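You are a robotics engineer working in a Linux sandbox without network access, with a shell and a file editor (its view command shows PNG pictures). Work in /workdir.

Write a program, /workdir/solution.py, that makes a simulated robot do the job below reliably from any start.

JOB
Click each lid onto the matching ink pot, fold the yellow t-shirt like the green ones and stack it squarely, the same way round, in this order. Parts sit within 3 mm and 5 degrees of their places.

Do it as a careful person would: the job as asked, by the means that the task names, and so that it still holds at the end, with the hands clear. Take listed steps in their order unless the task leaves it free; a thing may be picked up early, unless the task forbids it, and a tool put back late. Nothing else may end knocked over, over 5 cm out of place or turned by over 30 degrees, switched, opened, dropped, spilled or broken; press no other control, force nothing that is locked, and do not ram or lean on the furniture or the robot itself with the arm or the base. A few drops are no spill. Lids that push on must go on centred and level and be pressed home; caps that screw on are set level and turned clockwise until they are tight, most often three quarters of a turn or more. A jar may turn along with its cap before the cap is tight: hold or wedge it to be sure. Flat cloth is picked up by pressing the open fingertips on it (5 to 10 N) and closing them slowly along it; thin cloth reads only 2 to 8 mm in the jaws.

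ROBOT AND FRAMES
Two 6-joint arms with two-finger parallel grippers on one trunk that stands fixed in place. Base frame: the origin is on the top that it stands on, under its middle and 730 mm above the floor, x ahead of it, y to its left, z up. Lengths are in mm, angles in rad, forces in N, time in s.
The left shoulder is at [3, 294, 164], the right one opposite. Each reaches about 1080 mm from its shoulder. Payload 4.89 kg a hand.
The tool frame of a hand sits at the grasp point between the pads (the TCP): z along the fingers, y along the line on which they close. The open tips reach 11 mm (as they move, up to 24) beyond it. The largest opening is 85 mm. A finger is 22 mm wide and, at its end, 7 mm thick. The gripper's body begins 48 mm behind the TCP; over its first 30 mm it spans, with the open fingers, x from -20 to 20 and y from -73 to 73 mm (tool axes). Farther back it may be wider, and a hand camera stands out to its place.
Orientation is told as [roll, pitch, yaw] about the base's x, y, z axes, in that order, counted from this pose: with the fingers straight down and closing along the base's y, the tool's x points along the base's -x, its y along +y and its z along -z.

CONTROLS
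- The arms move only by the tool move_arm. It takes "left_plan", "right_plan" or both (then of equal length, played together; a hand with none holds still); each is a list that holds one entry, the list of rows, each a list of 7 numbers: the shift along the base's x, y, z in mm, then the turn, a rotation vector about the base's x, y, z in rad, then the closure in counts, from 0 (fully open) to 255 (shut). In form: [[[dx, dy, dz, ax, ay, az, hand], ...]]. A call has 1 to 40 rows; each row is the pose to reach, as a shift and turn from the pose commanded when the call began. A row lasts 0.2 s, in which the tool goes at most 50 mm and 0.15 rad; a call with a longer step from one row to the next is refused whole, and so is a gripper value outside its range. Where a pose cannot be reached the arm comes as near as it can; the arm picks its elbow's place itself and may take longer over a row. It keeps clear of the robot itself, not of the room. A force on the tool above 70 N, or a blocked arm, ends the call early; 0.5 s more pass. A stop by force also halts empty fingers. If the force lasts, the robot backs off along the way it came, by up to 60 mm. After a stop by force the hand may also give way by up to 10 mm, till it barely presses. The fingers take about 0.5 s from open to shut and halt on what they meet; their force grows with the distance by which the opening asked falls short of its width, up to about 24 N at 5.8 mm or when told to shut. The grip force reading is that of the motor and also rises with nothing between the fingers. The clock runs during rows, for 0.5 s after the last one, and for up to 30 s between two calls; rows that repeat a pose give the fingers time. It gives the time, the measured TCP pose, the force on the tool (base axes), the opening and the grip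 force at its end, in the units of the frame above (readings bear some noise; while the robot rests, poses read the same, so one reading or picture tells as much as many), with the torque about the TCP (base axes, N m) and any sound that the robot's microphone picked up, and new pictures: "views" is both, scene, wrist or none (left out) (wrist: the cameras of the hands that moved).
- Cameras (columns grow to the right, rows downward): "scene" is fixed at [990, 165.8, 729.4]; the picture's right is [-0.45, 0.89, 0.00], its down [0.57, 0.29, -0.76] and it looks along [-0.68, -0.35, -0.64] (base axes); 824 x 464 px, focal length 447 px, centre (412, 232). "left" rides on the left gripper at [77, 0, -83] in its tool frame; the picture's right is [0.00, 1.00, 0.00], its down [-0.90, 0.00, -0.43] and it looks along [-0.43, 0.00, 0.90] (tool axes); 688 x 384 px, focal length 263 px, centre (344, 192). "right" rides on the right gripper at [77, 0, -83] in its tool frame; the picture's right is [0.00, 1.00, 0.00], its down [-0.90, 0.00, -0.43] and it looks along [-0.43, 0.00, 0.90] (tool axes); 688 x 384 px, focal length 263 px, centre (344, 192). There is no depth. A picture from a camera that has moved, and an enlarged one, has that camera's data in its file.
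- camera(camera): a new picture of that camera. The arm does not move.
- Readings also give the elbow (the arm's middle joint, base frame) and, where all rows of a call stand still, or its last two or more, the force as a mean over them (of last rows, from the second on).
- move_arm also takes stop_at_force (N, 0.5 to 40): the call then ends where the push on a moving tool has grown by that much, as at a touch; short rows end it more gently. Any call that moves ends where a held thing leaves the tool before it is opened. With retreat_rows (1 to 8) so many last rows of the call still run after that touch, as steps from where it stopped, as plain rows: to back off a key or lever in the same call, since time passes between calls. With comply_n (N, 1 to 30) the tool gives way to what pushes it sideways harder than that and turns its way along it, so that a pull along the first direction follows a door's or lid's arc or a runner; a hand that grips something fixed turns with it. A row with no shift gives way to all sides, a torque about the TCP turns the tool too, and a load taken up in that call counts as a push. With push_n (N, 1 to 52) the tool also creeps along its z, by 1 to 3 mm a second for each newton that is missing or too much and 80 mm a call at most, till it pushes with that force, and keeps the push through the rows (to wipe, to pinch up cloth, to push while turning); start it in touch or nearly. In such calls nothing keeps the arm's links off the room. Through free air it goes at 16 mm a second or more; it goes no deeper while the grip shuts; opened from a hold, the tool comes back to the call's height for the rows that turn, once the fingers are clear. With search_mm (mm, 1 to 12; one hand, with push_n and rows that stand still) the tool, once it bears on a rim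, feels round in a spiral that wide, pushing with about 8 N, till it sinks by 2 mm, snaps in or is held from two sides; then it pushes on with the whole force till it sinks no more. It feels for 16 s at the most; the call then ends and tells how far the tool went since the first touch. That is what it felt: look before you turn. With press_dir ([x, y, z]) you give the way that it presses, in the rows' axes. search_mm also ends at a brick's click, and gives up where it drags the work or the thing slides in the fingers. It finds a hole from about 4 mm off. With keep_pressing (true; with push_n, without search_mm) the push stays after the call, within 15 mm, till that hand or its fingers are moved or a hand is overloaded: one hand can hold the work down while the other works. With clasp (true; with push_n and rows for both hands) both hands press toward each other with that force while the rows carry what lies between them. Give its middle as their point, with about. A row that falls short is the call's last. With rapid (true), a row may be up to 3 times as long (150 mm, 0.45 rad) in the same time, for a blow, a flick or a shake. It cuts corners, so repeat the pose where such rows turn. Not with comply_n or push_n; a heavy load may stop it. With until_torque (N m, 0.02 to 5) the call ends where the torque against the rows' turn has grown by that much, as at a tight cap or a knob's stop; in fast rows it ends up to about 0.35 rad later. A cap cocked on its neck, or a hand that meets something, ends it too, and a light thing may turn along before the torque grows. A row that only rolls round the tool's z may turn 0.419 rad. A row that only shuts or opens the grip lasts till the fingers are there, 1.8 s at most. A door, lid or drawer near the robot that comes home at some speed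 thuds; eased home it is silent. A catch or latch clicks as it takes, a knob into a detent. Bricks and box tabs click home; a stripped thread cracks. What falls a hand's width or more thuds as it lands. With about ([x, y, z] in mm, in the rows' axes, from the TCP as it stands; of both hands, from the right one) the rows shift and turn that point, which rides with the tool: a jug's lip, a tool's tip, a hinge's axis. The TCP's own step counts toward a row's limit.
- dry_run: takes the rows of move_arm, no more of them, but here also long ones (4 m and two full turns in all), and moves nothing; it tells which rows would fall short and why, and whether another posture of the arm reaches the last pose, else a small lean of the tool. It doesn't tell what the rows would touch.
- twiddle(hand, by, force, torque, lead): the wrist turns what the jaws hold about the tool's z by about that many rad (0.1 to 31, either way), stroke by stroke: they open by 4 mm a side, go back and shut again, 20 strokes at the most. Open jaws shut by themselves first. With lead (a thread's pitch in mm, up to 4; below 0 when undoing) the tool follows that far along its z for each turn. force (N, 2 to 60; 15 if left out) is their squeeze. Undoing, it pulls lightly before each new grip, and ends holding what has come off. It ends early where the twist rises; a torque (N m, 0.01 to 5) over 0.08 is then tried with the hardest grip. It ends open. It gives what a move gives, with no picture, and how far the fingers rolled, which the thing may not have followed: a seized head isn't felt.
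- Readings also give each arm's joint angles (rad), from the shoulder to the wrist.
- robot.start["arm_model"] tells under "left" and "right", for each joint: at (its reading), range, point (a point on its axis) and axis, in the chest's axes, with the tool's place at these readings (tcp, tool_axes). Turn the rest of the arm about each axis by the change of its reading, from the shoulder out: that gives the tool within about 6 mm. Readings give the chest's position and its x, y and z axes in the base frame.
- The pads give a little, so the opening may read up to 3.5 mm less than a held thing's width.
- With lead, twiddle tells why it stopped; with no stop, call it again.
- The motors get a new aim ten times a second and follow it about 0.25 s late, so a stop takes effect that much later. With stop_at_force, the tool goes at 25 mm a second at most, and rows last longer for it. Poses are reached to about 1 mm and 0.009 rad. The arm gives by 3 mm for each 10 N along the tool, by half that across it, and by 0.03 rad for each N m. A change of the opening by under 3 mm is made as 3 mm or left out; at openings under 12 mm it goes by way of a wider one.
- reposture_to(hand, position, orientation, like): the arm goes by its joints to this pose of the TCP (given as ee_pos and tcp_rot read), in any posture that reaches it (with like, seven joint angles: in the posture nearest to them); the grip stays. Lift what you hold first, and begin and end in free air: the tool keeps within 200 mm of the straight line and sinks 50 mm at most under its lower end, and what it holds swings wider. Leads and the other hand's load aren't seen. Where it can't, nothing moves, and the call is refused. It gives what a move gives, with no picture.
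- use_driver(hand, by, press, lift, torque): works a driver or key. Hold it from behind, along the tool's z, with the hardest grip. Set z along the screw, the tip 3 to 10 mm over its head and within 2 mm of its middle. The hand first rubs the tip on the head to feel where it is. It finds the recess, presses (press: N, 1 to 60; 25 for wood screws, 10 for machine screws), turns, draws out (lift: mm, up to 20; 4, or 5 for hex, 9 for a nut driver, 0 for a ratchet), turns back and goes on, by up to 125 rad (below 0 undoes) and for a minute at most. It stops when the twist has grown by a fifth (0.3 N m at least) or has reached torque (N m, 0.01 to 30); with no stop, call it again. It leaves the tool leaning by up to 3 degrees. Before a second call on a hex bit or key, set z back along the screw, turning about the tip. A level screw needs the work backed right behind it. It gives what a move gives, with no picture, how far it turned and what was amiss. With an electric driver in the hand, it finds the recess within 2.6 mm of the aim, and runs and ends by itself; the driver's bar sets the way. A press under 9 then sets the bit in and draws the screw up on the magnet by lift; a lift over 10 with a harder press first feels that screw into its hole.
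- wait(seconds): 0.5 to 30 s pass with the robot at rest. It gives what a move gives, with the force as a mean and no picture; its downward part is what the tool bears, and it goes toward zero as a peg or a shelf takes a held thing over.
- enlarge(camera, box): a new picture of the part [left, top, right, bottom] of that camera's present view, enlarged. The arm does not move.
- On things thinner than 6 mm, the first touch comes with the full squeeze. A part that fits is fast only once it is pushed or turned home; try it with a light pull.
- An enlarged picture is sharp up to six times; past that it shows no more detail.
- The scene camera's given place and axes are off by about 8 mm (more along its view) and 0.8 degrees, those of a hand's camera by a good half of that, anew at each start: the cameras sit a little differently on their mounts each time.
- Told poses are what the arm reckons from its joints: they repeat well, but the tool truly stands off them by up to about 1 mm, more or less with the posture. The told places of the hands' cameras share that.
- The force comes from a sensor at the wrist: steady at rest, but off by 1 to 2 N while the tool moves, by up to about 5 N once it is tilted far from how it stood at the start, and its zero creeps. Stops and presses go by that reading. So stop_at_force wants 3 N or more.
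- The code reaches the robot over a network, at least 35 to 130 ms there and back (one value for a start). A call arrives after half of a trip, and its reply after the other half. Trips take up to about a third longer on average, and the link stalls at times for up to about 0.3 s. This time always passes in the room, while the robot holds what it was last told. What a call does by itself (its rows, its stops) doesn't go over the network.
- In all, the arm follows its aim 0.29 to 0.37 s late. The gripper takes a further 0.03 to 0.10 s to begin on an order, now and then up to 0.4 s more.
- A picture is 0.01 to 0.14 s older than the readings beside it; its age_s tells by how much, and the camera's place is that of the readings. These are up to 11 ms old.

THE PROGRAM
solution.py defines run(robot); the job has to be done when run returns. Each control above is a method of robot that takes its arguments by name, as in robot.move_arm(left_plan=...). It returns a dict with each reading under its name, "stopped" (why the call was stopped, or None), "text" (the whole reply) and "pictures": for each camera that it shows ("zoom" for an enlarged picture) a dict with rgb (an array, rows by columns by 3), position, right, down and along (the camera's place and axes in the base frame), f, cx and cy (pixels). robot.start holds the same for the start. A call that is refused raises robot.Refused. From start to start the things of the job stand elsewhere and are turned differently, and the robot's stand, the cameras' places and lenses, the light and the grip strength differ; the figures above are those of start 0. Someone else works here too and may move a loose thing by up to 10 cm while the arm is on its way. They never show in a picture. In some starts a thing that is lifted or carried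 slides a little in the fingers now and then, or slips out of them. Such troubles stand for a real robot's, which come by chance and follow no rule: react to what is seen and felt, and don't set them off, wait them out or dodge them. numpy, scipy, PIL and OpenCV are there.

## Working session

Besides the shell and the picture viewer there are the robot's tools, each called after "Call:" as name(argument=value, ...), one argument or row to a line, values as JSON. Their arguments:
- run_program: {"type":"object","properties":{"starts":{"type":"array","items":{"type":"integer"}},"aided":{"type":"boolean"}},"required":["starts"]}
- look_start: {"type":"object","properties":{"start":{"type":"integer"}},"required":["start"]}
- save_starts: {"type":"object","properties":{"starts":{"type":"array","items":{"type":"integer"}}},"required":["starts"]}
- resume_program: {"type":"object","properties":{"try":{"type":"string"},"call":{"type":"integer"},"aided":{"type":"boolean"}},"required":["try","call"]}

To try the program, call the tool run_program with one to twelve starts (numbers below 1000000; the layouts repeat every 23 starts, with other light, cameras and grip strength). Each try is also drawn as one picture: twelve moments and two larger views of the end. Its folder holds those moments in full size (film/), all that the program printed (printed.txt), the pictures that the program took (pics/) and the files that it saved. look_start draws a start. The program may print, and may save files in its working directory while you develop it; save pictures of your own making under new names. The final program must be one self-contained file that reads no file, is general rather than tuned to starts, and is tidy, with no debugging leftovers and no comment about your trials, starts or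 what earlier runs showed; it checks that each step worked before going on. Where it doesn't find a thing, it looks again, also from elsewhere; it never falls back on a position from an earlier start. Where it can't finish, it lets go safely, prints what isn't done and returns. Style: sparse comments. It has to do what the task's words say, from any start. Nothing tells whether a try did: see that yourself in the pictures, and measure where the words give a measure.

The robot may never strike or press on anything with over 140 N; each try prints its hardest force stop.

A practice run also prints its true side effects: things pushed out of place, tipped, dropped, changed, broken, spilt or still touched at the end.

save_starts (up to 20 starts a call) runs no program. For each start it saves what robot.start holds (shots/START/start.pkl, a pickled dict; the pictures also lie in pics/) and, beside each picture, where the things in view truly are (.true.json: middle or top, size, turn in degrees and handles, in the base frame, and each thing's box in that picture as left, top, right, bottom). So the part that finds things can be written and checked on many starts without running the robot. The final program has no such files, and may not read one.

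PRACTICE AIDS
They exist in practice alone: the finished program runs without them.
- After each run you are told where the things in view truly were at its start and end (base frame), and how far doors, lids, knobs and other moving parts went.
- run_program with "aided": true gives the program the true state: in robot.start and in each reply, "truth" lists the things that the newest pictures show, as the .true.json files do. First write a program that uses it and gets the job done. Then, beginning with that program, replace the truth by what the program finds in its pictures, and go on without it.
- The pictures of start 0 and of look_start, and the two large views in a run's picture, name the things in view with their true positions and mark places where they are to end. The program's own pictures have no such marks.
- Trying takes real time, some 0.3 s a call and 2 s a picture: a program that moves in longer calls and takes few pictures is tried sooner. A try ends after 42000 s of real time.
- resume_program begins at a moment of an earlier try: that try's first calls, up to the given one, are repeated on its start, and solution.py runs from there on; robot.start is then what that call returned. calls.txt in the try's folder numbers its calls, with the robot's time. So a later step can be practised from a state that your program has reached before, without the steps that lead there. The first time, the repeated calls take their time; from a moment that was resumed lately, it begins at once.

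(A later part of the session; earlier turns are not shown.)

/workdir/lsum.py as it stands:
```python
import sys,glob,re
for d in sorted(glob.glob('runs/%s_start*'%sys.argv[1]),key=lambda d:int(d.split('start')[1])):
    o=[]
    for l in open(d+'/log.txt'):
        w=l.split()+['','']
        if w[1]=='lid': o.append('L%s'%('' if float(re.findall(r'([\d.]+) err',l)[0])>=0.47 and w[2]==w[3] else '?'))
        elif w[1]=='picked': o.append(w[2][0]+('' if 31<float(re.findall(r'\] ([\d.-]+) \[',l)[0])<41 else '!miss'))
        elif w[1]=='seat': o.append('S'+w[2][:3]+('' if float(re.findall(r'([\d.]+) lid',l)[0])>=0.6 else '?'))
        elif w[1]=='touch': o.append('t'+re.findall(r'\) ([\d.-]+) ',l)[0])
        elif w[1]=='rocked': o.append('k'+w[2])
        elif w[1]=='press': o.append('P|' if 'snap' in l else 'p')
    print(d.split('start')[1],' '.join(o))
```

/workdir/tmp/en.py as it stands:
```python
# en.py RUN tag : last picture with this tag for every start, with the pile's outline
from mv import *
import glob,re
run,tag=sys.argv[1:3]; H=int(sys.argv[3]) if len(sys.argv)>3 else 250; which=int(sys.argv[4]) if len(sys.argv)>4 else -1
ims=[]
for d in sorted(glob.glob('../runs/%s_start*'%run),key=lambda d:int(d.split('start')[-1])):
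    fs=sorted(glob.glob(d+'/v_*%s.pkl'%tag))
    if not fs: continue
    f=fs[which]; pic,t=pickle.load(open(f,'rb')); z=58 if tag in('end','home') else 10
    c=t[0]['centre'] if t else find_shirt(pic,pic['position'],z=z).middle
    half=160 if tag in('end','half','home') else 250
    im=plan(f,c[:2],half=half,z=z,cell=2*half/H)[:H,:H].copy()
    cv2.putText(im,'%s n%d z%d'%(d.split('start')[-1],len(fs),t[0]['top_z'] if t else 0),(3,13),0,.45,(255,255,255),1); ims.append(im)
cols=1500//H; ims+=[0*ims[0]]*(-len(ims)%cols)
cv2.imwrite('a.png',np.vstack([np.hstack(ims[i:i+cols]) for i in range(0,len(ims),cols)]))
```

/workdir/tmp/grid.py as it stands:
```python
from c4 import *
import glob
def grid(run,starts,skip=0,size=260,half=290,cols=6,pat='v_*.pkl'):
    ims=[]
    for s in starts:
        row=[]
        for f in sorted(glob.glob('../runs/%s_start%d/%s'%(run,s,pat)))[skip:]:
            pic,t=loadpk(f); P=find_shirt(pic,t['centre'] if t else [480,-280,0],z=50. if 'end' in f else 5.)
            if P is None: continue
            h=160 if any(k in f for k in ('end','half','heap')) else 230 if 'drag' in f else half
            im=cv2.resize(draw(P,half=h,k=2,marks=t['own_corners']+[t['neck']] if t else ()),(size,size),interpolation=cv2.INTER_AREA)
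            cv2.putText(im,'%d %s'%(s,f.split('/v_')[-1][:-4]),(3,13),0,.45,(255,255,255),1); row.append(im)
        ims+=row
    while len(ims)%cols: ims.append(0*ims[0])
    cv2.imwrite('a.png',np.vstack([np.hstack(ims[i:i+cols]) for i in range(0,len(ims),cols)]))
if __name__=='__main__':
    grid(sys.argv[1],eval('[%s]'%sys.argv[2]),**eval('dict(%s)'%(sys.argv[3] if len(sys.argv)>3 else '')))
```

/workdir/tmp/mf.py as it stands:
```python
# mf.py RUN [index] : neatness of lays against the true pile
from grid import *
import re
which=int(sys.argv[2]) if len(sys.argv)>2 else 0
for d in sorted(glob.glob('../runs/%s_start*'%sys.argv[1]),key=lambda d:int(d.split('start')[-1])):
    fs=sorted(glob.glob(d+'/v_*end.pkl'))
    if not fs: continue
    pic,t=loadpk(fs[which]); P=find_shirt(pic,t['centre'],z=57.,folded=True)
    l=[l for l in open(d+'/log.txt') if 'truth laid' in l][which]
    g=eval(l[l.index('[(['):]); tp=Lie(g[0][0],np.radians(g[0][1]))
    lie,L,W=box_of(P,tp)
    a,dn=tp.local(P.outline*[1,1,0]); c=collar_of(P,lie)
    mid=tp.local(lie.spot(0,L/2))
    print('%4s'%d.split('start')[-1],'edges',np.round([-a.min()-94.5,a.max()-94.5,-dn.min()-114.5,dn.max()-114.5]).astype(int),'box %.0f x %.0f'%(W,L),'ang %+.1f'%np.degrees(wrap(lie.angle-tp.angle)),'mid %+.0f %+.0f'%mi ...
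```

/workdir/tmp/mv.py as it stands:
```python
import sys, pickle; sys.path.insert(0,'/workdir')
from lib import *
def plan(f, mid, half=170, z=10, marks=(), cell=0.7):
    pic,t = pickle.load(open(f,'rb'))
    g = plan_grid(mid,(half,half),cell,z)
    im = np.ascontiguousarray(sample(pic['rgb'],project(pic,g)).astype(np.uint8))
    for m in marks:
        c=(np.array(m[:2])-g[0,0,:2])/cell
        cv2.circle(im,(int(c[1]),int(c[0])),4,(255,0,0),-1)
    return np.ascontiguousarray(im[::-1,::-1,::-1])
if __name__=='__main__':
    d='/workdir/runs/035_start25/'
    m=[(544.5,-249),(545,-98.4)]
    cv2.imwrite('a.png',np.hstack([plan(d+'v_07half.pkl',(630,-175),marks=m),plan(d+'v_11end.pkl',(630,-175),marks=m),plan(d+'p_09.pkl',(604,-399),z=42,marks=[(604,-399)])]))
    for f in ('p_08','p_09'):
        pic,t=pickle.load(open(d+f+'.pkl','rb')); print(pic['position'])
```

Call:
run_program(
  starts=[192,193,194,195,196,197,198,199,200,201,202,203],
  aided=true,
)

```text
start 192: the program ran to its end; ended at 589 s after 270 calls; force stops 0; side effects: none; picture: runs/052_start192/film.png
truly, at the start (base frame, mm): ink pot strip middle [618.0, 74.0, 21.0], turned 94.0 degrees; green pot lid middle [551.0, 194.0, 10.0], turned -86.0 degrees; blue pot lid middle [731.0, 201.0, 11.0], turned 19.0 degrees; red pot lid middle [499.0, 133.0, 11.0], turned 46.0 degrees; purple pot lid middle [685.0, 139.0, 11.0], turned -173.0 degrees; black pot lid middle [612.0, 158.0, 11.0], turned 94.0 degrees; yellow t-shirt middle [408.0, -661.0, 33.0], its own corners (two of the hem, then the upper outer ends) [[362.0, -642.0, 1.0], [427.0, -649.0, 1.0], [494.0, -649.0, 1.0], [341.0, -695.0, 1.0]], the middle of its top edge [452.0, -661.0, 39.0], 19% lying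 open; folded green t-shirt middle [663.0, -575.0, 31.0], turned 92.0 degrees; inking mat middle [615.0, 116.0, 3.0], turned 94.0 degrees; folded green t-shirt middle [664.0, -580.0, 10.0], turned 90.0 degrees
truly, at the end (base frame, mm): ink pot strip middle [621.0, 72.0, 21.0], turned 94.0 degrees; green pot lid middle [724.0, 80.0, 33.0], turned 173.0 degrees; blue pot lid middle [672.0, 76.0, 33.0], turned -68.0 degrees; red pot lid middle [621.0, 72.0, 33.0], turned 50.0 degrees; purple pot lid middle [569.0, 69.0, 33.0], turned 132.0 degrees; black pot lid middle [517.0, 65.0, 33.0], turned 98.0 degrees; yellow t-shirt middle [658.0, -576.0, 54.0], its own corners (two of the hem, then the upper outer ends) [[558.0, -637.0, 50.0], [620.0, -470.0, 30.0], [637.0, -580.0, 59.0], [617.0, -533.0, 57.0]], the middle of its top edge [539.0, -587.0, 42.0], 31% lying open; folded green t-shirt middle [655.0, -571.0, 31.0], turned 89.0 degrees; folded green t-shirt middle [652.0, -572.0, 10.0], turned 88.0 degrees
Done.

start 193: the program ran to its end; ended at 650 s after 279 calls; force stops 0; side effects: none; picture: runs/052_start193/film.png
truly, at the start (base frame, mm): ink pot strip middle [683.0, 73.0, 21.0], turned -82.0 degrees; green pot lid middle [756.0, 159.0, 11.0], turned 53.0 degrees; blue pot lid middle [761.0, 234.0, 9.0], turned 130.0 degrees; red pot lid middle [498.0, 161.0, 11.0], turned -51.0 degrees; purple pot lid middle [670.0, 220.0, 11.0], turned -82.0 degrees; black pot lid middle [623.0, 185.0, 11.0], turned 94.0 degrees; yellow t-shirt middle [355.0, -662.0, 33.0], its own corners (two of the hem, then the upper outer ends) [[306.0, -651.0, 1.0], [371.0, -647.0, 1.0], [437.0, -636.0, 1.0], [295.0, -707.0, 1.0]], the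 middle of its top edge [397.0, -654.0, 39.0], 18% lying open; inking mat middle [626.0, 143.0, 3.0], turned 94.0 degrees; folded green t-shirt middle [671.0, -594.0, 31.0], turned 95.0 degrees; folded green t-shirt middle [671.0, -599.0, 10.0], turned 92.0 degrees
truly, at the end (base frame, mm): ink pot strip middle [682.0, 73.0, 21.0], turned -82.0 degrees; green pot lid middle [579.0, 57.0, 33.0], turned 47.0 degrees; blue pot lid middle [630.0, 65.0, 33.0], turned 49.0 degrees; red pot lid middle [682.0, 73.0, 33.0], turned -58.0 degrees; purple pot lid middle [733.0, 80.0, 33.0], turned -90.0 degrees; black pot lid middle [785.0, 88.0, 33.0], turned 87.0 degrees; yellow t-shirt middle [665.0, -589.0, 56.0], its own corners (two of the hem, then the upper outer ends) [[567.0, -651.0, 54.0], [594.0, -504.0, 43.0], [623.0, -615.0, 52.0], [611.0, -555.0, 52.0]], the middle of its top edge [552.0, -599.0, 43.0], 30% lying open; folded green t-shirt middle [662.0, -588.0, 31.0], turned 92.0 degrees; folded green t-shirt middle [658.0, -590.0, 10.0], turned 91.0 degrees
Done.

start 194: the program ran to its end; ended at 591 s after 249 calls; force stops 0; side effects: none; picture: runs/052_start194/film.png
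truly, at the start (base frame, mm): ink pot strip middle [483.0, 113.0, 21.0], turned -86.0 degrees; green pot lid middle [357.0, 194.0, 11.0], turned 92.0 degrees; blue pot lid middle [544.0, 216.0, 11.0], turned -79.0 degrees; red pot lid middle [294.0, 191.0, 11.0], turned 92.0 degrees; purple pot lid middle [420.0, 220.0, 11.0], turned -174.0 degrees; black pot lid middle [300.0, 130.0, 11.0], turned 77.0 degrees; yellow t-shirt middle [153.0, -660.0, 33.0], its own corners (two of the hem, then the upper outer ends) [[104.0, -652.0, 1.0], [168.0, -644.0, 1.0], [234.0, -629.0, 1.0], [95.0, -708.0, 1.0]], the middle of its top edge [195.0, -650.0, 40.0], 18% lying open; inking mat middle [422.0, 154.0, 3.0], turned 92.0 degrees; folded green t-shirt middle [473.0, -608.0, 31.0], turned 92.0 degrees; folded green t-shirt middle [475.0, -612.0, 10.0], turned 90.0 degrees
truly, at the end (base frame, mm): ink pot strip middle [484.0, 115.0, 21.0], turned -86.0 degrees; green pot lid middle [381.0, 108.0, 33.0], turned 97.0 degrees; blue pot lid middle [432.0, 111.0, 33.0], turned -74.0 degrees; red pot lid middle [484.0, 115.0, 33.0], turned 97.0 degrees; purple pot lid middle [536.0, 119.0, 33.0], turned -169.0 degrees; black pot lid middle [588.0, 123.0, 33.0], turned 36.0 degrees; yellow t-shirt middle [490.0, -597.0, 58.0], its own corners (two of the hem, then the upper outer ends) [[386.0, -634.0, 43.0], [404.0, -548.0, 54.0], [473.0, -629.0, 74.0], [452.0, -562.0, 57.0]], the middle of its top edge [377.0, -595.0, 45.0], 26% lying open; folded green t-shirt middle [479.0, -597.0, 31.0], turned 92.0 degrees; folded green t-shirt middle [479.0, -599.0, 10.0], turned 90.0 degrees
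Done.

start 195: the program ran to its end; ended at 527 s after 237 calls; force stops 0; side effects: none; picture: runs/052_start195/film.png
truly, at the start (base frame, mm): ink pot strip middle [527.0, 98.0, 21.0], turned 90.0 degrees; green pot lid middle [363.0, 99.0, 9.0], turned 14.0 degrees; blue pot lid middle [645.0, 161.0, 11.0], turned -71.0 degrees; red pot lid middle [407.0, 197.0, 11.0], turned 55.0 degrees; purple pot lid middle [590.0, 182.0, 11.0], turned 90.0 degrees; black pot lid middle [527.0, 182.0, 11.0], turned 90.0 degrees; yellow t-shirt middle [264.0, -613.0, 33.0], its own corners (two of the hem, then the upper outer ends) [[217.0, -598.0, 1.0], [282.0, -600.0, 1.0], [349.0, -595.0, 1.0], [200.0, -652.0, 1.0]], the middle of its top edge [308.0, -609.0, 40.0], 19% lying open; folded green t-shirt middle [560.0, -557.0, 31.0], turned 94.0 degrees; folded green t-shirt middle [560.0, -562.0, 10.0], turned 91.0 degrees; inking mat middle [527.0, 140.0, 3.0], turned 90.0 degrees
truly, at the end (base frame, mm): ink pot strip middle [529.0, 98.0, 21.0], turned 90.0 degrees; green pot lid middle [633.0, 98.0, 33.0], turned 13.0 degrees; blue pot lid middle [581.0, 98.0, 33.0], turned -101.0 degrees; red pot lid middle [529.0, 98.0, 33.0], turned 55.0 degrees; purple pot lid middle [477.0, 98.0, 33.0], turned 91.0 degrees; black pot lid middle [425.0, 98.0, 33.0], turned 90.0 degrees; yellow t-shirt middle [571.0, -548.0, 54.0], its own corners (two of the hem, then the upper outer ends) [[473.0, -620.0, 48.0], [490.0, -471.0, 50.0], [543.0, -566.0, 54.0], [537.0, -506.0, 54.0]], the middle of its top edge [457.0, -561.0, 43.0], 29% lying open; folded green t-shirt middle [564.0, -547.0, 31.0], turned 94.0 degrees; folded green t-shirt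 middle [563.0, -551.0, 10.0], turned 92.0 degrees
Done.

start 196: the program ran to its end; ended at 667 s after 283 calls; force stops 0; side effects: none; picture: runs/052_start196/film.png
truly, at the start (base frame, mm): ink pot strip middle [515.0, 108.0, 21.0], turned 90.0 degrees; green pot lid middle [450.0, 218.0, 11.0], turned -4.0 degrees; blue pot lid middle [671.0, 235.0, 8.0], turned 46.0 degrees; red pot lid middle [354.0, 183.0, 10.0], turned 52.0 degrees; purple pot lid middle [578.0, 192.0, 11.0], turned 90.0 degrees; black pot lid middle [508.0, 172.0, 11.0], turned -178.0 degrees; yellow t-shirt middle [248.0, -655.0, 33.0], its own corners (two of the hem, then the upper outer ends) [[202.0, -638.0, 1.0], [267.0, -643.0, 1.0], [334.0, -640.0, 1.0], [183.0, -691.0, 1.0]], the middle of its top edge [292.0, -653.0, 39.0], 18% lying open; inking mat middle [515.0, 150.0, 3.0], turned 90.0 degrees; folded green t-shirt middle [569.0, -590.0, 31.0], turned 93.0 degrees; folded green t-shirt middle [569.0, -594.0, 10.0], turned 91.0 degrees
truly, at the end (base frame, mm): ink pot strip middle [520.0, 110.0, 21.0], turned 89.0 degrees; green pot lid middle [624.0, 109.0, 33.0], turned -4.0 degrees; blue pot lid middle [572.0, 109.0, 33.0], turned -13.0 degrees; red pot lid middle [520.0, 110.0, 33.0], turned 52.0 degrees; purple pot lid middle [468.0, 110.0, 33.0], turned 89.0 degrees; black pot lid middle [416.0, 111.0, 33.0], turned 137.0 degrees; yellow t-shirt middle [587.0, -582.0, 55.0], its own corners (two of the hem, then the upper outer ends) [[479.0, -655.0, 49.0], [518.0, -525.0, 50.0], [572.0, -609.0, 58.0], [547.0, -548.0, 53.0]], the middle of its top edge [472.0, -611.0, 43.0], 29% lying open; folded green t-shirt middle [574.0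, -580.0, 31.0], turned 93.0 degrees; folded green t-shirt middle [573.0, -584.0, 10.0], turned 92.0 degrees
Done.

start 197: the program ran to its end; ended at 631 s after 265 calls; force stops 0; side effects: none; picture: runs/052_start197/film.png
truly, at the start (base frame, mm): ink pot strip middle [527.0, 63.0, 21.0], turned 80.0 degrees; green pot lid middle [478.0, 179.0, 11.0], turned 126.0 degrees; blue pot lid middle [725.0, 151.0, 9.0], turned 110.0 degrees; red pot lid middle [410.0, 188.0, 11.0], turned -160.0 degrees; purple pot lid middle [644.0, 187.0, 11.0], turned -167.0 degrees; black pot lid middle [570.0, 181.0, 11.0], turned -73.0 degrees; yellow t-shirt middle [301.0, -618.0, 33.0], its own corners (two of the hem, then the upper outer ends) [[252.0, -607.0, 1.0], [317.0, -603.0, 1.0], [383.0, -591.0, 1.0], [241.0, -663.0, 1.0]], the middle of its top edge [343.0, -610.0, 40.0], 18% lying open; folded green t-shirt middle [610.0, -588.0, 31.0], turned 94.0 degrees; inking mat middle [560.0, 142.0, 3.0], turned 90.0 degrees; folded green t-shirt middle [609.0, -594.0, 10.0], turned 92.0 degrees
truly, at the end (base frame, mm): ink pot strip middle [528.0, 61.0, 20.0], turned 81.0 degrees; green pot lid middle [630.0, 43.0, 30.0], turned 131.0 degrees; blue pot lid middle [579.0, 51.0, 31.0], turned 96.0 degrees; red pot lid middle [528.0, 60.0, 33.0], turned -174.0 degrees; purple pot lid middle [476.0, 68.0, 34.0], turned -164.0 degrees; black pot lid middle [425.0, 76.0, 35.0], turned -88.0 degrees; yellow t-shirt middle [604.0, -587.0, 54.0], its own corners (two of the hem, then the upper outer ends) [[512.0, -638.0, 53.0], [525.0, -494.0, 54.0], [576.0, -601.0, 50.0], [561.0, -546.0, 51.0]], the middle of its top edge [489.0, -598.0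, 41.0], 29% lying open; folded green t-shirt middle [603.0, -583.0, 31.0], turned 90.0 degrees; folded green t-shirt middle [599.0, -584.0, 10.0], turned 89.0 degrees
Done.

start 198: the program ran to its end; ended at 602 s after 259 calls; force stops 0; side effects: none; picture: runs/052_start198/film.png
truly, at the start (base frame, mm): ink pot strip middle [669.0, 67.0, 19.0], turned 75.0 degrees; green pot lid middle [563.0, 225.0, 11.0], turned 81.0 degrees; blue pot lid middle [638.0, 158.0, 11.0], turned 83.0 degrees; red pot lid middle [459.0, 219.0, 9.0], turned 145.0 degrees; purple pot lid middle [687.0, 205.0, 11.0], turned 81.0 degrees; black pot lid middle [625.0, 215.0, 11.0], turned 81.0 degrees; yellow t-shirt middle [358.0, -644.0, 33.0], its own corners (two of the hem, then the upper outer ends) [[312.0, -626.0, 1.0], [377.0, -632.0, 1.0], [444.0, -631.0, 1.0], [292.0, -679.0, 1.0]], the middle of its top edge [402.0, -643.0, 40.0], 18% lying open; inking mat middle [618.0, 173.0, 3.0], turned 81.0 degrees; folded green t-shirt middle [666.0, -616.0, 31.0], turned 98.0 degrees; folded green t-shirt middle [666.0, -624.0, 10.0], turned 95.0 degrees
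truly, at the end (base frame, mm): ink pot strip middle [671.0, 67.0, 19.0], turned 75.0 degrees; green pot lid middle [772.0, 39.0, 30.0], turned 83.0 degrees; blue pot lid middle [721.0, 52.0, 30.0], turned 98.0 degrees; red pot lid middle [671.0, 66.0, 31.0], turned 146.0 degrees; purple pot lid middle [621.0, 79.0, 31.0], turned 89.0 degrees; black pot lid middle [571.0, 92.0, 32.0], turned 82.0 degrees; yellow t-shirt middle [658.0, -612.0, 54.0], its own corners (two of the hem, then the upper outer ends) [[575.0, -665.0, 50.0], [571.0, -589.0, 49.0], [610.0, -636.0, 54.0], [609.0, -572.0, 51.0]], the middle of its top edge [543.0, -620.0, 47.0], 27% lying open
Done.

start 199: the program ran to its end; ended at 590 s after 273 calls; force stops 0; side effects: none; picture: runs/052_start199/film.png
truly, at the start (base frame, mm): ink pot strip middle [112.0, 166.0, 21.0], turned 147.0 degrees; green pot lid middle [27.0, 272.0, 11.0], turned 141.0 degrees; blue pot lid middle [205.0, 402.0, 11.0], turned 142.0 degrees; red pot lid middle [-32.0, 202.0, 9.0], turned 62.0 degrees; purple pot lid middle [212.0, 312.0, 11.0], turned 51.0 degrees; black pot lid middle [96.0, 303.0, 11.0], turned 131.0 degrees; yellow t-shirt middle [479.0, -420.0, 33.0], its own corners (two of the hem, then the upper outer ends) [[442.0, -453.0, 1.0], [477.0, -398.0, 1.0], [507.0, -338.0, 1.0], [480.0, -495.0, 1.0]], the middle of its top edge [498.0, -381.0, 39.0], 18% lying open; folded green t-shirt middle [684.0, -250.0, 31.0], turned 136.0 degrees; folded green t-shirt middle [687.0, -251.0, 10.0], turned 133.0 degrees
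truly, at the end (base frame, mm): ink pot strip middle [114.0, 168.0, 21.0], turned 146.0 degrees; green pot lid middle [173.0, 254.0, 33.0], turned 156.0 degrees; blue pot lid middle [143.0, 211.0, 33.0], turned 69.0 degrees; red pot lid middle [114.0, 168.0, 33.0], turned 73.0 degrees; purple pot lid middle [85.0, 125.0, 33.0], turned -176.0 degrees; black pot lid middle [56.0, 82.0, 33.0], turned -112.0 degrees; yellow t-shirt middle [677.0, -232.0, 54.0], its own corners (two of the hem, then the upper outer ends) [[643.0, -346.0, 51.0], [590.0, -267.0, 50.0], [669.0, -263.0, 65.0], [626.0, -228.0, 55.0]], the middle of its top edge [609.0, -319.0, 47.0], 27% lying open; folded green t-shirt middle [676.0, -239.0, 31.0], turned 136.0 degrees; folded green t-shirt middle [678.0, -239.0, 10.0], turned 134.0 degrees
Done.

start 200: the program ran to its end; ended at 527 s after 253 calls; force stops 0; side effects: none; picture: runs/052_start200/film.png
truly, at the start (base frame, mm): ink pot strip middle [143.0, 140.0, 21.0], turned -44.0 degrees; green pot lid middle [111.0, 244.0, 11.0], turned 133.0 degrees; blue pot lid middle [283.0, 392.0, 9.0], turned -90.0 degrees; red pot lid middle [53.0, 160.0, 9.0], turned -131.0 degrees; purple pot lid middle [209.0, 375.0, 11.0], turned -48.0 degrees; black pot lid middle [296.0, 305.0, 11.0], turned 112.0 degrees; yellow t-shirt middle [550.0, -485.0, 33.0], its own corners (two of the hem, then the upper outer ends) [[514.0, -519.0, 1.0], [547.0, -463.0, 1.0], [575.0, -402.0, 1.0], [553.0, -560.0, 1.0]], the middle of its top edge [568.0, -446.0, 40.0], 18% lying open; folded green t-shirt middle [744.0, -221.0, 31.0], turned 142.0 degrees; folded green t-shirt middle [750.0, -226.0, 10.0], turned 139.0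 degrees; inking mat middle [185.0, 257.0, 3.0], turned 133.0 degrees
truly, at the end (base frame, mm): ink pot strip middle [145.0, 139.0, 21.0], turned -44.0 degrees; green pot lid middle [74.0, 64.0, 33.0], turned -179.0 degrees; blue pot lid middle [110.0, 101.0, 33.0], turned -90.0 degrees; red pot lid middle [145.0, 139.0, 33.0], turned -130.0 degrees; purple pot lid middle [181.0, 177.0, 33.0], turned -5.0 degrees; black pot lid middle [217.0, 214.0, 33.0], turned 96.0 degrees; yellow t-shirt middle [752.0, -217.0, 53.0], its own corners (two of the hem, then the upper outer ends) [[753.0, -322.0, 54.0], [658.0, -246.0, 49.0], [743.0, -255.0, 57.0], [702.0, -231.0, 47.0]], the middle of its top edge [683.0, -307.0, 43.0], 29% lying open; folded green t-shirt middle [744.0, -220.0, 31.0], turned 142.0 degrees; folded green t-shirt middle [750.0, -226.0, 10.0], turned 139.0 degrees
Done.

start 201: the program ran to its end; ended at 728 s after 306 calls; force stops 0; side effects: none; picture: runs/052_start201/film.png
truly, at the start (base frame, mm): ink pot strip middle [608.0, 71.0, 21.0], turned 74.0 degrees; green pot lid middle [576.0, 208.0, 10.0], turned 67.0 degrees; blue pot lid middle [753.0, 117.0, 11.0], turned 74.0 degrees; red pot lid middle [515.0, 224.0, 10.0], turned 174.0 degrees; purple pot lid middle [692.0, 134.0, 11.0], turned 74.0 degrees; black pot lid middle [641.0, 187.0, 10.0], turned -6.0 degrees; yellow t-shirt middle [347.0, -614.0, 33.0], its own corners (two of the hem, then the upper outer ends) [[298.0, -603.0, 1.0], [363.0, -599.0, 1.0], [430.0, -588.0, 1.0], [287.0, -659.0, 1.0]], the middle of its top edge [389.0, -606.0, 40.0], 18% lying open; inking mat middle [620.0, 112.0, 3.0], turned 74.0 degrees; folded green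 t-shirt middle [663.0, -640.0, 31.0], turned 89.0 degrees
truly, at the end (base frame, mm): ink pot strip middle [610.0, 71.0, 21.0], turned 74.0 degrees; green pot lid middle [710.0, 41.0, 33.0], turned -22.0 degrees; blue pot lid middle [660.0, 56.0, 33.0], turned 59.0 degrees; red pot lid middle [610.0, 71.0, 33.0], turned 86.0 degrees; purple pot lid middle [560.0, 85.0, 33.0], turned 73.0 degrees; black pot lid middle [510.0, 100.0, 33.0], turned -92.0 degrees; yellow t-shirt middle [657.0, -632.0, 55.0], its own corners (two of the hem, then the upper outer ends) [[579.0, -734.0, 38.0], [575.0, -601.0, 53.0], [613.0, -638.0, 56.0], [637.0, -615.0, 59.0]], the middle of its top edge [541.0, -650.0, 42.0], 29% lying open; folded green t-shirt middle [654.0, -631.0, 31.0], turned 94.0 degrees; folded green t-shirt middle [649.0, -636.0, 10.0], turned 94.0 degrees
Done.

start 202: the program ran to its end; ended at 645 s after 268 calls; force stops 0; side effects: none; picture: runs/052_start202/film.png
truly, at the start (base frame, mm): ink pot strip middle [674.0, 120.0, 21.0], turned 71.0 degrees; green pot lid middle [582.0, 232.0, 11.0], turned 86.0 degrees; blue pot lid middle [771.0, 234.0, 11.0], turned -158.0 degrees; red pot lid middle [506.0, 231.0, 11.0], turned 54.0 degrees; purple pot lid middle [708.0, 224.0, 11.0], turned 86.0 degrees; black pot lid middle [645.0, 228.0, 11.0], turned 86.0 degrees; yellow t-shirt middle [342.0, -646.0, 33.0], its own corners (two of the hem, then the upper outer ends) [[299.0, -622.0, 1.0], [362.0, -636.0, 1.0], [429.0, -644.0, 1.0], [272.0, -672.0, 1.0]], the middle of its top edge [385.0, -651.0, 40.0], 18% lying open; inking mat middle [642.0, 186.0, 3.0], turned 86.0 degrees
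truly, at the end (base frame, mm): ink pot strip middle [677.0, 122.0, 21.0], turned 73.0 degrees; green pot lid middle [777.0, 92.0, 33.0], turned 82.0 degrees; blue pot lid middle [727.0, 107.0, 33.0], turned -160.0 degrees; red pot lid middle [677.0, 122.0, 33.0], turned 55.0 degrees; purple pot lid middle [627.0, 138.0, 33.0], turned 82.0 degrees; black pot lid middle [578.0, 153.0, 33.0], turned 82.0 degrees; yellow t-shirt middle [665.0, -623.0, 52.0], its own corners (two of the hem, then the upper outer ends) [[578.0, -720.0, 48.0], [582.0, -569.0, 50.0], [633.0, -648.0, 58.0], [641.0, -592.0, 47.0]], the middle of its top edge [541.0, -646.0, 43.0], 32% lying open; folded green t-shirt middle [659.0, -625.0, 31.0], turned 97.0 degrees; folded green t-shirt middle [656.0, -633.0, 10.0], turned 97.0 degrees
Done.

start 203: the program ran to its end; ended at 623 s after 271 calls; force stops 0; side effects: none; picture: runs/052_start203/film.png
truly, at the start (base frame, mm): ink pot strip middle [393.0, 76.0, 21.0], turned -80.0 degrees; green pot lid middle [488.0, 225.0, 9.0], turned -116.0 degrees; blue pot lid middle [672.0, 122.0, 10.0], turned 66.0 degrees; red pot lid middle [352.0, 210.0, 9.0], turned 179.0 degrees; purple pot lid middle [607.0, 94.0, 11.0], turned 56.0 degrees; black pot lid middle [667.0, 209.0, 9.0], turned -73.0 degrees; yellow t-shirt middle [273.0, -591.0, 33.0], its own corners (two of the hem, then the upper outer ends) [[229.0, -567.0, 1.0], [293.0, -581.0, 1.0], [360.0, -588.0, 1.0], [203.0, -618.0, 1.0]], the middle of its top edge [316.0, -595.0, 39.0], 18% lying open; folded green t-shirt middle [559.0, -629.0, 31.0], turned 95.0 degrees; folded green t-shirt middle [559.0, -635.0, 10.0], turned 92.0 degrees;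 inking mat middle [510.0, 139.0, 3.0], turned 87.0 degrees
truly, at the end (base frame, mm): ink pot strip middle [397.0, 73.0, 21.0], turned -82.0 degrees; green pot lid middle [294.0, 59.0, 33.0], turned 164.0 degrees; blue pot lid middle [345.0, 66.0, 33.0], turned 75.0 degrees; red pot lid middle [397.0, 73.0, 33.0], turned -158.0 degrees; purple pot lid middle [448.0, 80.0, 33.0], turned 50.0 degrees; black pot lid middle [500.0, 87.0, 33.0], turned -111.0 degrees; yellow t-shirt middle [563.0, -623.0, 54.0], its own corners (two of the hem, then the upper outer ends) [[470.0, -698.0, 49.0], [478.0, -548.0, 52.0], [525.0, -648.0, 51.0], [511.0, -598.0, 53.0]], the middle of its top edge [446.0, -638.0, 40.0], 29% lying open; folded green t-shirt middle [561.0, -617.0, 31.0], turned 96.0 degrees; folded green t-shirt middle [560.0, -623.0, 10.0], turned 95.0 degrees
Done.
```

```bash
cd /workdir/tmp && python sm.py 052; python mf.py 052 -1 | grep -v ^collar; python en.py 052 end; cd ..; python lsum.py 052 | tail -30; grep -h hollow runs/052_start*/log.txt | head -5
```

```text
192 (318) B- 7.1 B- <cuff2:16,cuff3:43> 4.3/4.3 spa446 T278_250_284 dra258 4.3/2.4 B.98:16/4@2 X-2 3.2/3.2 2.8/3.2 bul5 st434x194 3.2/2.0 bu224x190 sh-120,-0 sh0,140 6.9/5.6 bu221x207 out15 sh-1,-19 bu221x202 out8 M0.36/0.52 sh-1,-132 sh118,-1 bu222x202 (4008)
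193 (344) B- 3.1 B- <cuff2:16,cuff3:37> 6.7/6.7 spa446 T286_260_272 dra259 3.6/2.9 B.99:62/11@2 dra159 4.1/2.9 B.99:60/11@3 dra157 for157 2.9/2.9 B.99:16/4@14 X-4 2.9/2.9 3.6/3.1 bul5 st430x188 3.6/3.1 bu216x191 sh-150,-7 sh-8,180 7.9/7.9 bu228x193 out9 M0.33/0.40 sh7,-177 sh148,6 bu228x191 (4770)
194 (270) B- 3.2 B- <cuff2:19,cuff3:38> 6.5/6.8 STOP: spa446 T285_240_285 dra260 3.6/2.9 B.99:95/14@-6 dra233 for132 3.6/3.6 B.99:86/15@0 dra217 2.9/3.2 B.99:16/3@-4 X45 for97 2.5/2.9 B.0:18/7@-6 X-4 4.3/3.6 2.5/2.5 bul7 st432x174 3.2/2.9 bu216x186 sh0,180 6.8/6.8 bu208x178 out5 M0.44/0.83 sh-3,-171 bu213x180 (5135)
195 (297) B- 4.8 B- <cuff2:18,cuff3:38> 7.7/4.8 spa446 T284_244_274 dra260 3.1/2.9 B.0:12/6@2 X2 4.3/3.1 4.1/2.9 bul3 st436x182 2.9/2.9 bu215x193 sh-4,120 8.9/6.7 bu221x198 out8 M0.49/0.37 sh2,-113 bu221x197 (3964)
196 (373) B- 2.3 B- <cuff2:20,cuff3:37> 4.7/4.3 STOP: spa436 T252_264_282 dra252 3.1/3.1 B.97:14/5@7 X47 for60 2.7/2.7 B.97:9/4@9 X-3 3.1/3.1 B.97:13/5@11 X-3 3.5/2.7 3.1/3.1 bul3 st431x178 2.3/3.1 bu222x183 sh-3,180 8.6/5.9 bu225x190 out18 sh1,-22 bu225x188 out13 M0.35/0.68 sh-0,-174 bu225x187 (4632)
197 (403) B- 6.5 B- <cuff2:17,cuff3:36> 6.5/7.1 spa447 T285_256_267 dra260 3.6/2.4 B.0:7/4@-6 X-1 4.1/3.2 3.2/3.2 bul6 st439x186 2.4/3.2 bu216x183 sh-60,-2 sh-5,140 7.7/4.8 bu221x194 out11 M0.42/0.40 sh2,-135 sh62,1 bu220x194 (4417)
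198 (329) B- 3.7 B- <cuff2:13,cuff3:39> 7.1/6.5 spa445 T281_274_266 dra255 3.1/4.0 B.99:12/6@-5 X-4 3.7/2.8 2.8/2.8 bul4 st437x171 3.7/4.3 bu217x172 sh-119,-14 sh-24,198 8.1/8.1 bu220x175 out6 M0.21/0.57 sh31,-189 sh101,17 bu220x174 (4232)
199 (431) B- 7.3 B- <cuff2:17,cuff3:37> 5.9/7.3 spa446 T285_235_273 dra260 3.6/2.6 B.97:18/8@11 X6 for56 3.3/2.3 B.99:7/5@8 X-2 4.0/2.6 3.6/2.6 bul1 st443x177 3.3/3.6 bu212x183 sh-42,42 6.9/7.3 bu218x186 out5 M0.28/0.50 sh38,-41 bu220x185 (4494)
200 (372) B- 3.1 B- <cuff2:15,cuff3:38> 4.7/4.7 spa446 T281_266_292 dra246 3.1/2.8 B.99:20/3@0 X6 for49 2.8/2.8 B.0:16/7@3 X-0 4.3/3.1 3.1/3.1 bul1 st436x183 1.9/3.1 bu221x188 7.1/7.1 bu226x191 out7 M0.43/0.26 (4267)
201 (344) B- 3.6 B- <cuff2:20,cuff3:41> 8.1/4.5 spa446 T278_242_268 dra260 3.6/2.7 B.94:165/8@-1 for195 2.7/3.3 B.99:43/9@12 dra40 3.6/2.7 B.0:20/5@11 X-5 3.9/4.5 B.0:44/4@9 for69 3.9/3.3 B.0:14/5@15 X-6 3.6/3.3 2.7/3.6 bul2 st435x188 3.3/3.9 bu225x188 sh-180,-0 sh0,200 8.4/7.5 bu220x191 out3 M0.22/0.37 sh18,-198 sh150,13 bu220x191 (5824)
202 (339) B- 3.2 B- <cuff2:15,cuff3:37> 8.5/6.5 spa447 T278_240_240 dra260 2.5/3.2 B.88:153/13@1 for183 2.5/2.5 B.96:21/9@11 X-4 4.0/3.2 B.97:20/6@11 X-5 4.0/2.8 3.2/3.2 bul6 st428x191 3.5/3.2 bu214x195 sh-150,-0 sh0,240 sh-48,235 6.8/8.0 bu234x203 out6 M0.60/0.58 sh34,-239 sh155,22 bu234x202 (5095)
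203 (384) B- 4.4 B- <cuff2:14,cuff3:39> 4.4/4.4 spa447 T280_250_276 dra260 3.6/3.2 B.99:12/4@1 X2 4.0/3.2 2.4/3.2 bul3 st438x180 2.4/2.4 bu218x188 sh-16,199 6.8/6.0 bu219x193 out8 M0.28/0.38 sh12,-190 bu218x193 (4334)
 192 edges [12  6  0  0] box 202 x 222 ang +0.0 mid -4 -4 true -4 +4 out 3 collar -14 top 76.0
 193 edges [ 9  7  5 -4] box 193 x 228 ang +0.8 mid -0 -6 true -0 +3 out 6 collar -6 top 80.0
 194 edges [  1  -4 -10   0] box 178 x 207 ang -2.2 mid -2 -4 true +1 +11 out 2 collar 0 top 82.0
 195 edges [ 6 11 -4  0] box 199 x 219 ang -2.4 mid -0 -3 true -1 +7 out 5 collar -12 top 80.0
 196 edges [10  4 -2  2] box 187 x 225 ang +2.0 mid -5 -0 true -2 +13 out 10 collar -20 top 75.0
 197 edges [10  9  0 -8] box 194 x 219 ang -0.2 mid -0 -7 true -3 +2 out 7 collar -12 top 73.0
 198 edges [-1 -6 -3 -4] box 174 x 220 ang -0.4 mid -2 -3 true -2 +4 out 4 collar 10 top 77.0
 199 edges [-2  2 -1 -9] box 185 x 218 ang +0.7 mid +3 -5 true +4 +5 out 2 collar -14 top 76.0
 200 edges [10 -1 -2 -1] box 192 x 226 ang +0.0 mid -5 -0 true -4 +7 out 3 collar -4 top 71.0
 201 edges [ 7  3 -1 -4] box 192 x 219 ang +4.0 mid -2 -2 true -1 +5 out 2 collar -10 top 75.0
 202 edges [ 9 10 14 -6] box 203 x 235 ang +0.9 mid +1 -11 true +1 +6 out 3 collar -4 top 72.0
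 203 edges [10  3  2 -5] box 193 x 219 ang -1.5 mid -6 -7 true -5 +2 out 5 collar -6 top 78.0
192 L l Sbla t0.9 P| L l Spur t0.5 P| L l Sred t0.7 P| L L L L l Sblu t0.7 P| L L L L l Sgre t-0.1 P|
193 L r Sbla t1.1 L P| L l Spur t0.5 P| L l Sred t0.6 P| L L L L l Sblu t0.1 P| L l Sgre t6.9 k-1.4 P|
194 L r Sbla t-0.4 P| L r Spur t0.3 P| L r Sred t-0.1 P| L r Sblu t-0.1 P| L? r Sgre t0.0 P|
195 L r Sbla t0.9 P| L r Spur t1.4 P| L r Sred t0.8 P| L r Sblu t0.7 P| L L L L r Sgre t-0.3 P|
196 L r Sbla t4.1 k3.4 t10.9 k3.4 P| L r Spur t8.5 k2.9 P| L L L L r Sred t7.4 k2.8 P| L L L L l Sblu t0.6 P| L l Sgre t0.1 P|
197 L r!miss L r Sbla t3.5 k-0.6 P| L r Spur t5.4 k2.3 P| L r Sred t5.4 k-2.2 P| L L L L l Sblu t2.1 k1.5 P| L l Sgre t2.0 k1.7 P|
198 L r Sgre t6.9 k1.1 P| L r Sblu t0.3 P| L? L L L L r Sred t5.3 k-0.0 P| L r Spur t0.5 P| L r Sbla t0.8 P|
199 L r!miss L r!miss L r!miss L? L L r Sbla t0.8 P| L r Spur t6.7 k1.3 P| L L L L l Sred t3.6 k-0.9 P| L l Sblu t0.7 P| L l Sgre t-1.3 P|
200 L r Sgre t-2.2 P| L? L L L L L l Sblu t7.9 k2.2 P| L L L L l Sred t1.1 P| L l Spur t2.2 k1.6 P| L l Sbla t1.5 P|
201 L L L L l Sbla t1.2 P| L l Spur t0.8 P| L L L L l Sred t0.8 P| L l Sblu t0.7 P| L L L L l Sgre t-0.1 P|
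202 L l Sgre t2.2 k0.9 P| L l Sblu t1.8 P| L l Sred t2.2 k1.5 P| L l Spur t2.0 k1.6 P| L l Sbla t2.1 k1.7 P|
203 L? L L L L l Sbla t5.9 k-0.1 P| L l Spur t0.3 P| L L L L l Sred t0.3 P| L L L L l Sblu t0.8 P| L L L L l Sgre t-1.2 P|
[77] lid black black left [611.9 157.2  16.4] 0.6 0.64 err (array([-0. , -0.7, -0.1]), 0) hollow 0.03 [-0.4 -0.5]
[116] lid purple purple left [684.4 138.5  16.7] 0.8 0.63 err (array([-0.6, -0.6,  0.2]), 0) hollow 0.00 [0.4 0.7]
[151] lid red red left [498.3 132.9  16.7] 1.0 0.65 err (array([-0.7, -0.1,  0.2]), 0) hollow 0.01 [0.3 1. ]
[192] lid blue blue left [731.3 202.1  16.1] 18.7 0.65 err (array([ 0.2, -0.6, -0.1]), 20) hollow 0.01 [ 0.5 18.4]
[199] lid blue blue left [730.9 202.2  16.8] 19.4 0.64 err (array([ 0.2, -0.6,  0.6]), 20) hollow 0.01 [-3.5 18.7]
```

View /workdir/tmp/a.png

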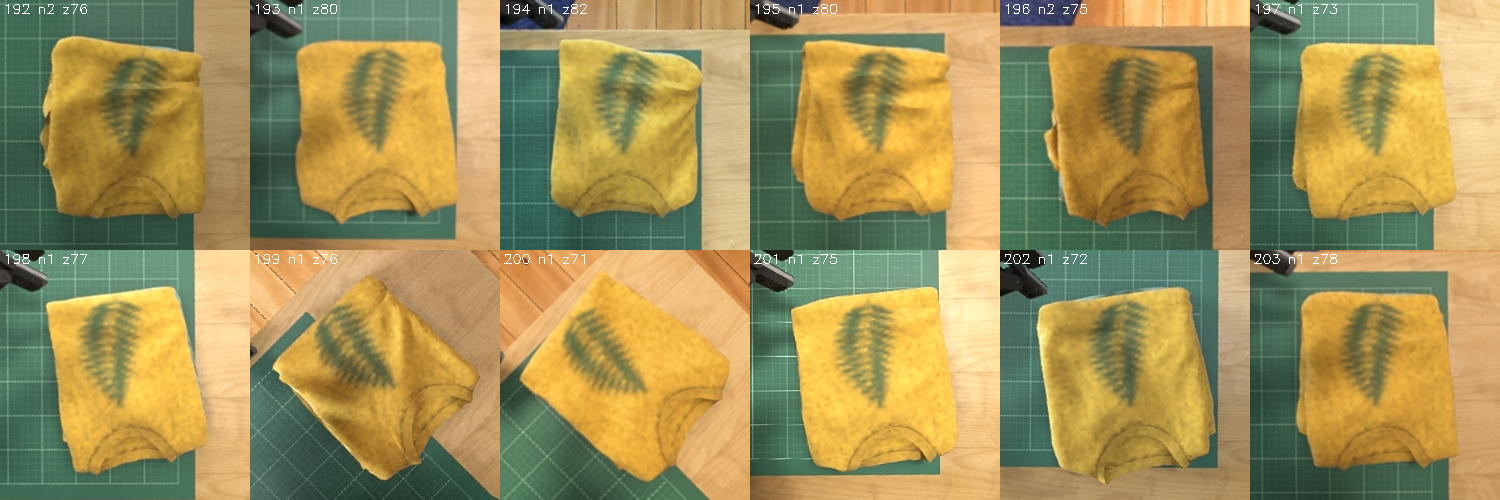

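```bash
cd /workdir && cp -r src old/src_052 && cat src/b_ink.py
```

```text
# ---------------------------------------------------------------- seeing lids and pots

HUES = {"red": (3, 13), "green": (121, 24), "blue": (225, 22), "purple": (277, 26), "black": None}
# a lid is told by its top face, a pot by the inner edge of its rim
RADIUS, HEIGHT = {"lid": 18.0, "pot": 13.8}, {"lid": 15.5, "pot": 35.0}
PITCH = 52.0
LID_EDGES = np.array([[17.95, 0.3], [18.0, 10.3]])
RING = np.array([level(a) for a in np.arange(60) * np.pi / 30])


def hsv(rgb):
    return np.moveaxis(cv2.cvtColor(rgb.astype(np.float32) / 255, cv2.COLOR_RGB2HSV), -1, 0)


def tint(rgb, colour):
    """How strongly each pixel has an ink's colour."""
    hue, saturation, value = hsv(rgb)
    if colour == "black":
        dark = np.log((np.percentile(value, 92) + 0.03) / (value + 0.03))
        return np.clip(0.55 * dark, 0, 1) * np.clip((0.62 - saturation) / 0.3, 0.2, 1)
    middle, width = HUES[colour]
    return saturation * np.exp(-(wrap(hue - middle, 360) / width) ** 2)


def sample(image, pixels):
    pixels = pixels.astype(np.float32)
    return cv2.remap(image, pixels[..., 0] - 0.5, pixels[..., 1] - 0.5, cv2.INTER_LINEAR, borderMode=cv2.BORDER_REPLICATE)


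def inside(pic, pixels, border=0):
    return ((pixels > border) & (pixels < np.array(pic["rgb"].shape[1::-1]) - border)).all(-1)


def plan_grid(middle, half, step, z):
    x, y = (np.arange(middle[i] - half[i], middle[i] + half[i], step) for i in (0, 1))
    return np.stack([*np.meshgrid(x, y, indexing="ij"), np.full((len(x), len(y)), float(z))], -1)


def circle(pic, radius, centre, normal):
    return project(pic, centre + np.asarray(radius)[..., None, None] * (RING @ tip_to(normal).T))


def fit_round(pic, kind, colour, centre, normal, trust):
    """Fits a lid's top or a pot's rim to edges in a picture; gives its centre, its normal and the share of edge found.

    trust weighs the first guess of its tilt."""
    image = tint(pic["rgb"], colour) if kind == "lid" else -0.4 * np.log(pic["rgb"].min(-1).astype(np.float32) + 25)
    frame, radius, column = tip_to(normal), RADIUS[kind], np.arange(len(RING))
    x = np.zeros(5)

    def pose(x):
        return centre + x[:3], frame @ unit([x[3], x[4], 1.0])

    def trace(width):
        grow, step = np.linspace(-width, width, 41, retstep=True)
        pixels = circle(pic, radius + grow, *pose(x))
        span = (pixels[-1] - pixels[0]) / (2 * width)
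        blur = max(0.3, 0.7 / norm(span).mean()) / step
        drop = -2.5 * blur * ndimage.gaussian_filter1d(sample(image, pixels), blur, axis=0, order=1, mode="nearest")
        if (kind, colour) == ("lid", "black"):
            drop = np.maximum(drop, -0.6 * drop)
        best = np.clip((drop * np.exp(-(grow[:, None] / (1.3 * width)) ** 2)).argmax(0), 1, 39)
        before, peak, after = (drop[best + k, column] for k in (-1, 0, 1))
        shift = np.clip((before - after) / np.minimum(2 * (before + after - 2 * peak), -1e-6), -0.5, 0.5)
        edge = pixels[best, column] + step * shift[:, None] * span
        return edge, span, np.clip(peak / 0.08, 0, 1) * inside(pic, edge, 2)

    def misfit(x):
        return dot(circle(pic, radius, *pose(x)) - edges, spans) / dot(spans, spans)

    def cost(x):
        soft = 0.12 * width + 0.15 / norm(spans)
        off = misfit(x)
        return np.r_[weights * np.sign(off) * soft * np.sqrt(np.log1p((off / soft) ** 2)), x * [0.01, 0.01, 0.3, trust, trust]]

    for width in (7.0, 3.5, 1.6):
        edges, spans, weights = trace(width)
        x = least_squares(cost, x, x_scale=[1, 1, 1, 0.05, 0.05], max_nfev=25).x
    found = (np.abs(misfit(x)) < 0.3 + 0.35 / norm(spans)) & (weights > 0.5)
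    return (*pose(x), found.mean())


def edge_field(pic, scale):
    """The direction and strength of colour edges, as a tensor image; scale is in pixels to the mm."""
    image = cv2.GaussianBlur(np.log(pic["rgb"].astype(np.float32) + 14), None, max(0.7, 0.17 * scale))
    gy, gx = np.gradient(image, axis=(0, 1))
    field = np.stack([dot(gx, gx) - dot(gy, gy), 2 * dot(gx, gy)], -1) * scale ** 2
    return field / (np.sqrt(norm(field)) + 0.16)[..., None] / np.sqrt(norm(field) + 1e-9)[..., None]


def fit_lid(pic, top, frame, spread, trust=0.0):
    """Finds a lid by the edges of its top and its wall; gives the top's centre, its normal and how well it fits.

    The search spreads over three shifts and two tilts along the axes of frame, whose third is the lid's normal."""
    scale = pic["f"] / ((top - pic["position"]) @ pic["along"])
    field = edge_field(pic, scale)
    ring = RING[::2] + RING[1::2]

    def poses(x):
        up = unit(np.c_[x[:, 3:], np.ones(len(x))]) @ frame.T
        return top + x[:, :3] @ frame.T, up

    def merit(x, image):
        centre, up = (a[:, None, None] for a in poses(x))
        first = unit(np.cross(frame[:, 1], up))
        out = unit(ring[:, :1] * first + ring[:, 1:2] * np.cross(up, first))
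        points = centre + LID_EDGES[:, :1, None] * out - LID_EDGES[:, 1:, None] * up
        pixels = project(pic, points)
        seen = inside(pic, pixels, 2)
        seen[:, 1] &= dot(out, unit(pic["position"] - points))[:, 1] > 0.1
        u, v = np.moveaxis(unit(np.roll(pixels, 1, 2) - np.roll(pixels, -1, 2)), -1, 0)
        edges = sample(image, pixels.reshape(len(x), -1, 2)).reshape(pixels.shape)
        agree = np.maximum(edges[..., 0] * (v * v - u * u) - edges[..., 1] * 2 * u * v, 0)
        return (agree * seen).sum((1, 2)) / (seen.sum((1, 2)) + 6) - trust * dot(x / spread, x / spread)

    rng = np.random.default_rng(0)
    x = rng.uniform(-1, 1, (5000, 5)) * spread * np.where(rng.random((5000, 1)) < 0.3, [1, 1, 1, 0, 0], 1)
    for k, (blur, keep) in enumerate(((0.9, 60), (0.7, 40), (0.5, 30), (0.4, 20), (0.3, 10), (0.3, 10), (0.3, 10))):
        image = cv2.GaussianBlur(field, None, max(blur * scale, 0.5))
        best = x[np.argsort(-merit(x, image))[:keep]]
        step = np.minimum(spread, [1, 1, 2, 0.07, 0.07]) * 0.68 ** k
        x = np.vstack([best, np.repeat(best, 600 // keep, 0) + rng.normal(0, 1, (600, 5)) * step * rng.random((600, 1))])
    x = best.mean(0, keepdims=True) if norm((best - best[0])[:, :3]).max() < 1.5 else best[:1]
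    centre, up = poses(x)
    return centre[0], up[0], float(merit(x, image)[0] + trust * dot(x / spread, x / spread)[0])


def hollowness(pic, top, normal):
    """How much brighter a lid's rim is than what lies just inside it, as on a lid that is upside down."""
    light = np.log(sample(pic["rgb"], circle(pic, [16.9, 14.3], top, normal)).max(-1) + 10.0)
    return np.percentile(light[0] - light[1], 70)


def disc_filter(inner, outer):
    r = np.hypot(*np.mgrid[-outer:outer + 1, -outer:outer + 1])
    mask = ((r >= inner) & (r <= outer)).astype(np.float32)
    return mask / mask.sum()


def find_rounds(pic, middle, half, colours=HUES):
    """The lids and pots that a picture shows around a point, as (kind, colour, centre, normal, quality)."""
    grid = plan_grid(middle, half, 2.0, 24)
    pixels = project(pic, grid)
    valid = inside(pic, pixels, 3)
    found = []
    for colour in colours:
        image = sample(tint(pic["rgb"], colour), pixels)
        core, ring = (cv2.filter2D(image, -1, disc_filter(*r)) for r in ((0, 5), (11, 13)))
        spread = np.sqrt(np.maximum(cv2.filter2D(image ** 2, -1, disc_filter(0, 5)) - core ** 2, 0))
        score = (core - 1.3 * ring - spread) * valid
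        peaks = np.argwhere((score == ndimage.maximum_filter(score, 15)) & (score > 0.07))
        for i, j in sorted(peaks, key=lambda ij: -score[tuple(ij)])[:4]:
            fits = [(*fit_round(pic, kind, colour, on_plane(pic, pixels[i, j], z), Z, 5.0), kind)
                    for kind, z in HEIGHT.items()]
            fits = [f for f in fits if abs(f[0][2] - HEIGHT[f[3]]) < 16 and f[2] > 0.6]
            if fits:
                centre, normal, quality, kind = max(fits, key=lambda f: f[2])
                found.append((kind, colour, on_plane(pic, project(pic, centre), HEIGHT[kind]), normal, quality))
    return found


def find_strip(rounds):
    """The row of five pots among round things: its middle, its direction, and the things in its five places."""
    best, most = None, 0
    for a in rounds:
        for b in rounds:
            span = norm((b[2] - a[2])[:2])
            if a[0] != "pot" or not 1.5 < span / PITCH < 4.5 or abs(span / round(span / PITCH) - PITCH) > 3.5:
                continue
            step = at(b[2] - a[2], 0) / round(span / PITCH)
            for shift in range(5 - round(span / PITCH)):
                row = [max((f for f in rounds if norm((f[2] - a[2] - (k - shift) * step)[:2]) < 8),
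                           key=lambda f: f[4], default=None) for k in range(5)]
                filled = [f for f in row if f]
                merit = sum(f[4] * (1 if f[0] == "pot" else 0.5) for f in filled)
                if len({f[1] for f in filled}) == len(filled) >= 3 and merit > most:
                    best, most = (a[2] + (2 - shift) * step, unit(step), row), merit
    return best


def calibrate(sightings, order):
    """The error of a hand's camera, and true places, from (key, picture, rough place) in several views."""
    keys = sorted({key for key, _, _ in sightings})
    first = np.array([next(p for key, _, p in sightings if key == k) for k in keys])
    pixels = [project(pic, p) for _, pic, p in sightings]
    pots = [(order.index(colour), i) for i, (kind, colour) in enumerate(keys) if kind == "pot"]

    def cost(x):
        places = first + x[8:].reshape(-1, 3)
        off = [(project(corrected(pic, x[:8]), places[keys.index(key)]) - seen) * 263 / pic["f"]
               for (key, pic, _), seen in zip(sightings, pixels)]
        spacing = [norm(places[i] - places[j]) - PITCH * (b - a) for a, i in pots for b, j in pots if a < b]
        return np.r_[np.ravel(off) / 0.25, np.array(spacing) / 0.5, x[:8] / [5, 5, 5, 0.01, 0.01, 0.01, 0.02, 0.04], x[8:] / 15]

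    x = least_squares(cost, np.zeros(8 + first.size), loss="soft_l1", x_scale="jac", max_nfev=30).x
    return x[:8], dict(zip(keys, first + x[8:].reshape(-1, 3)))
```

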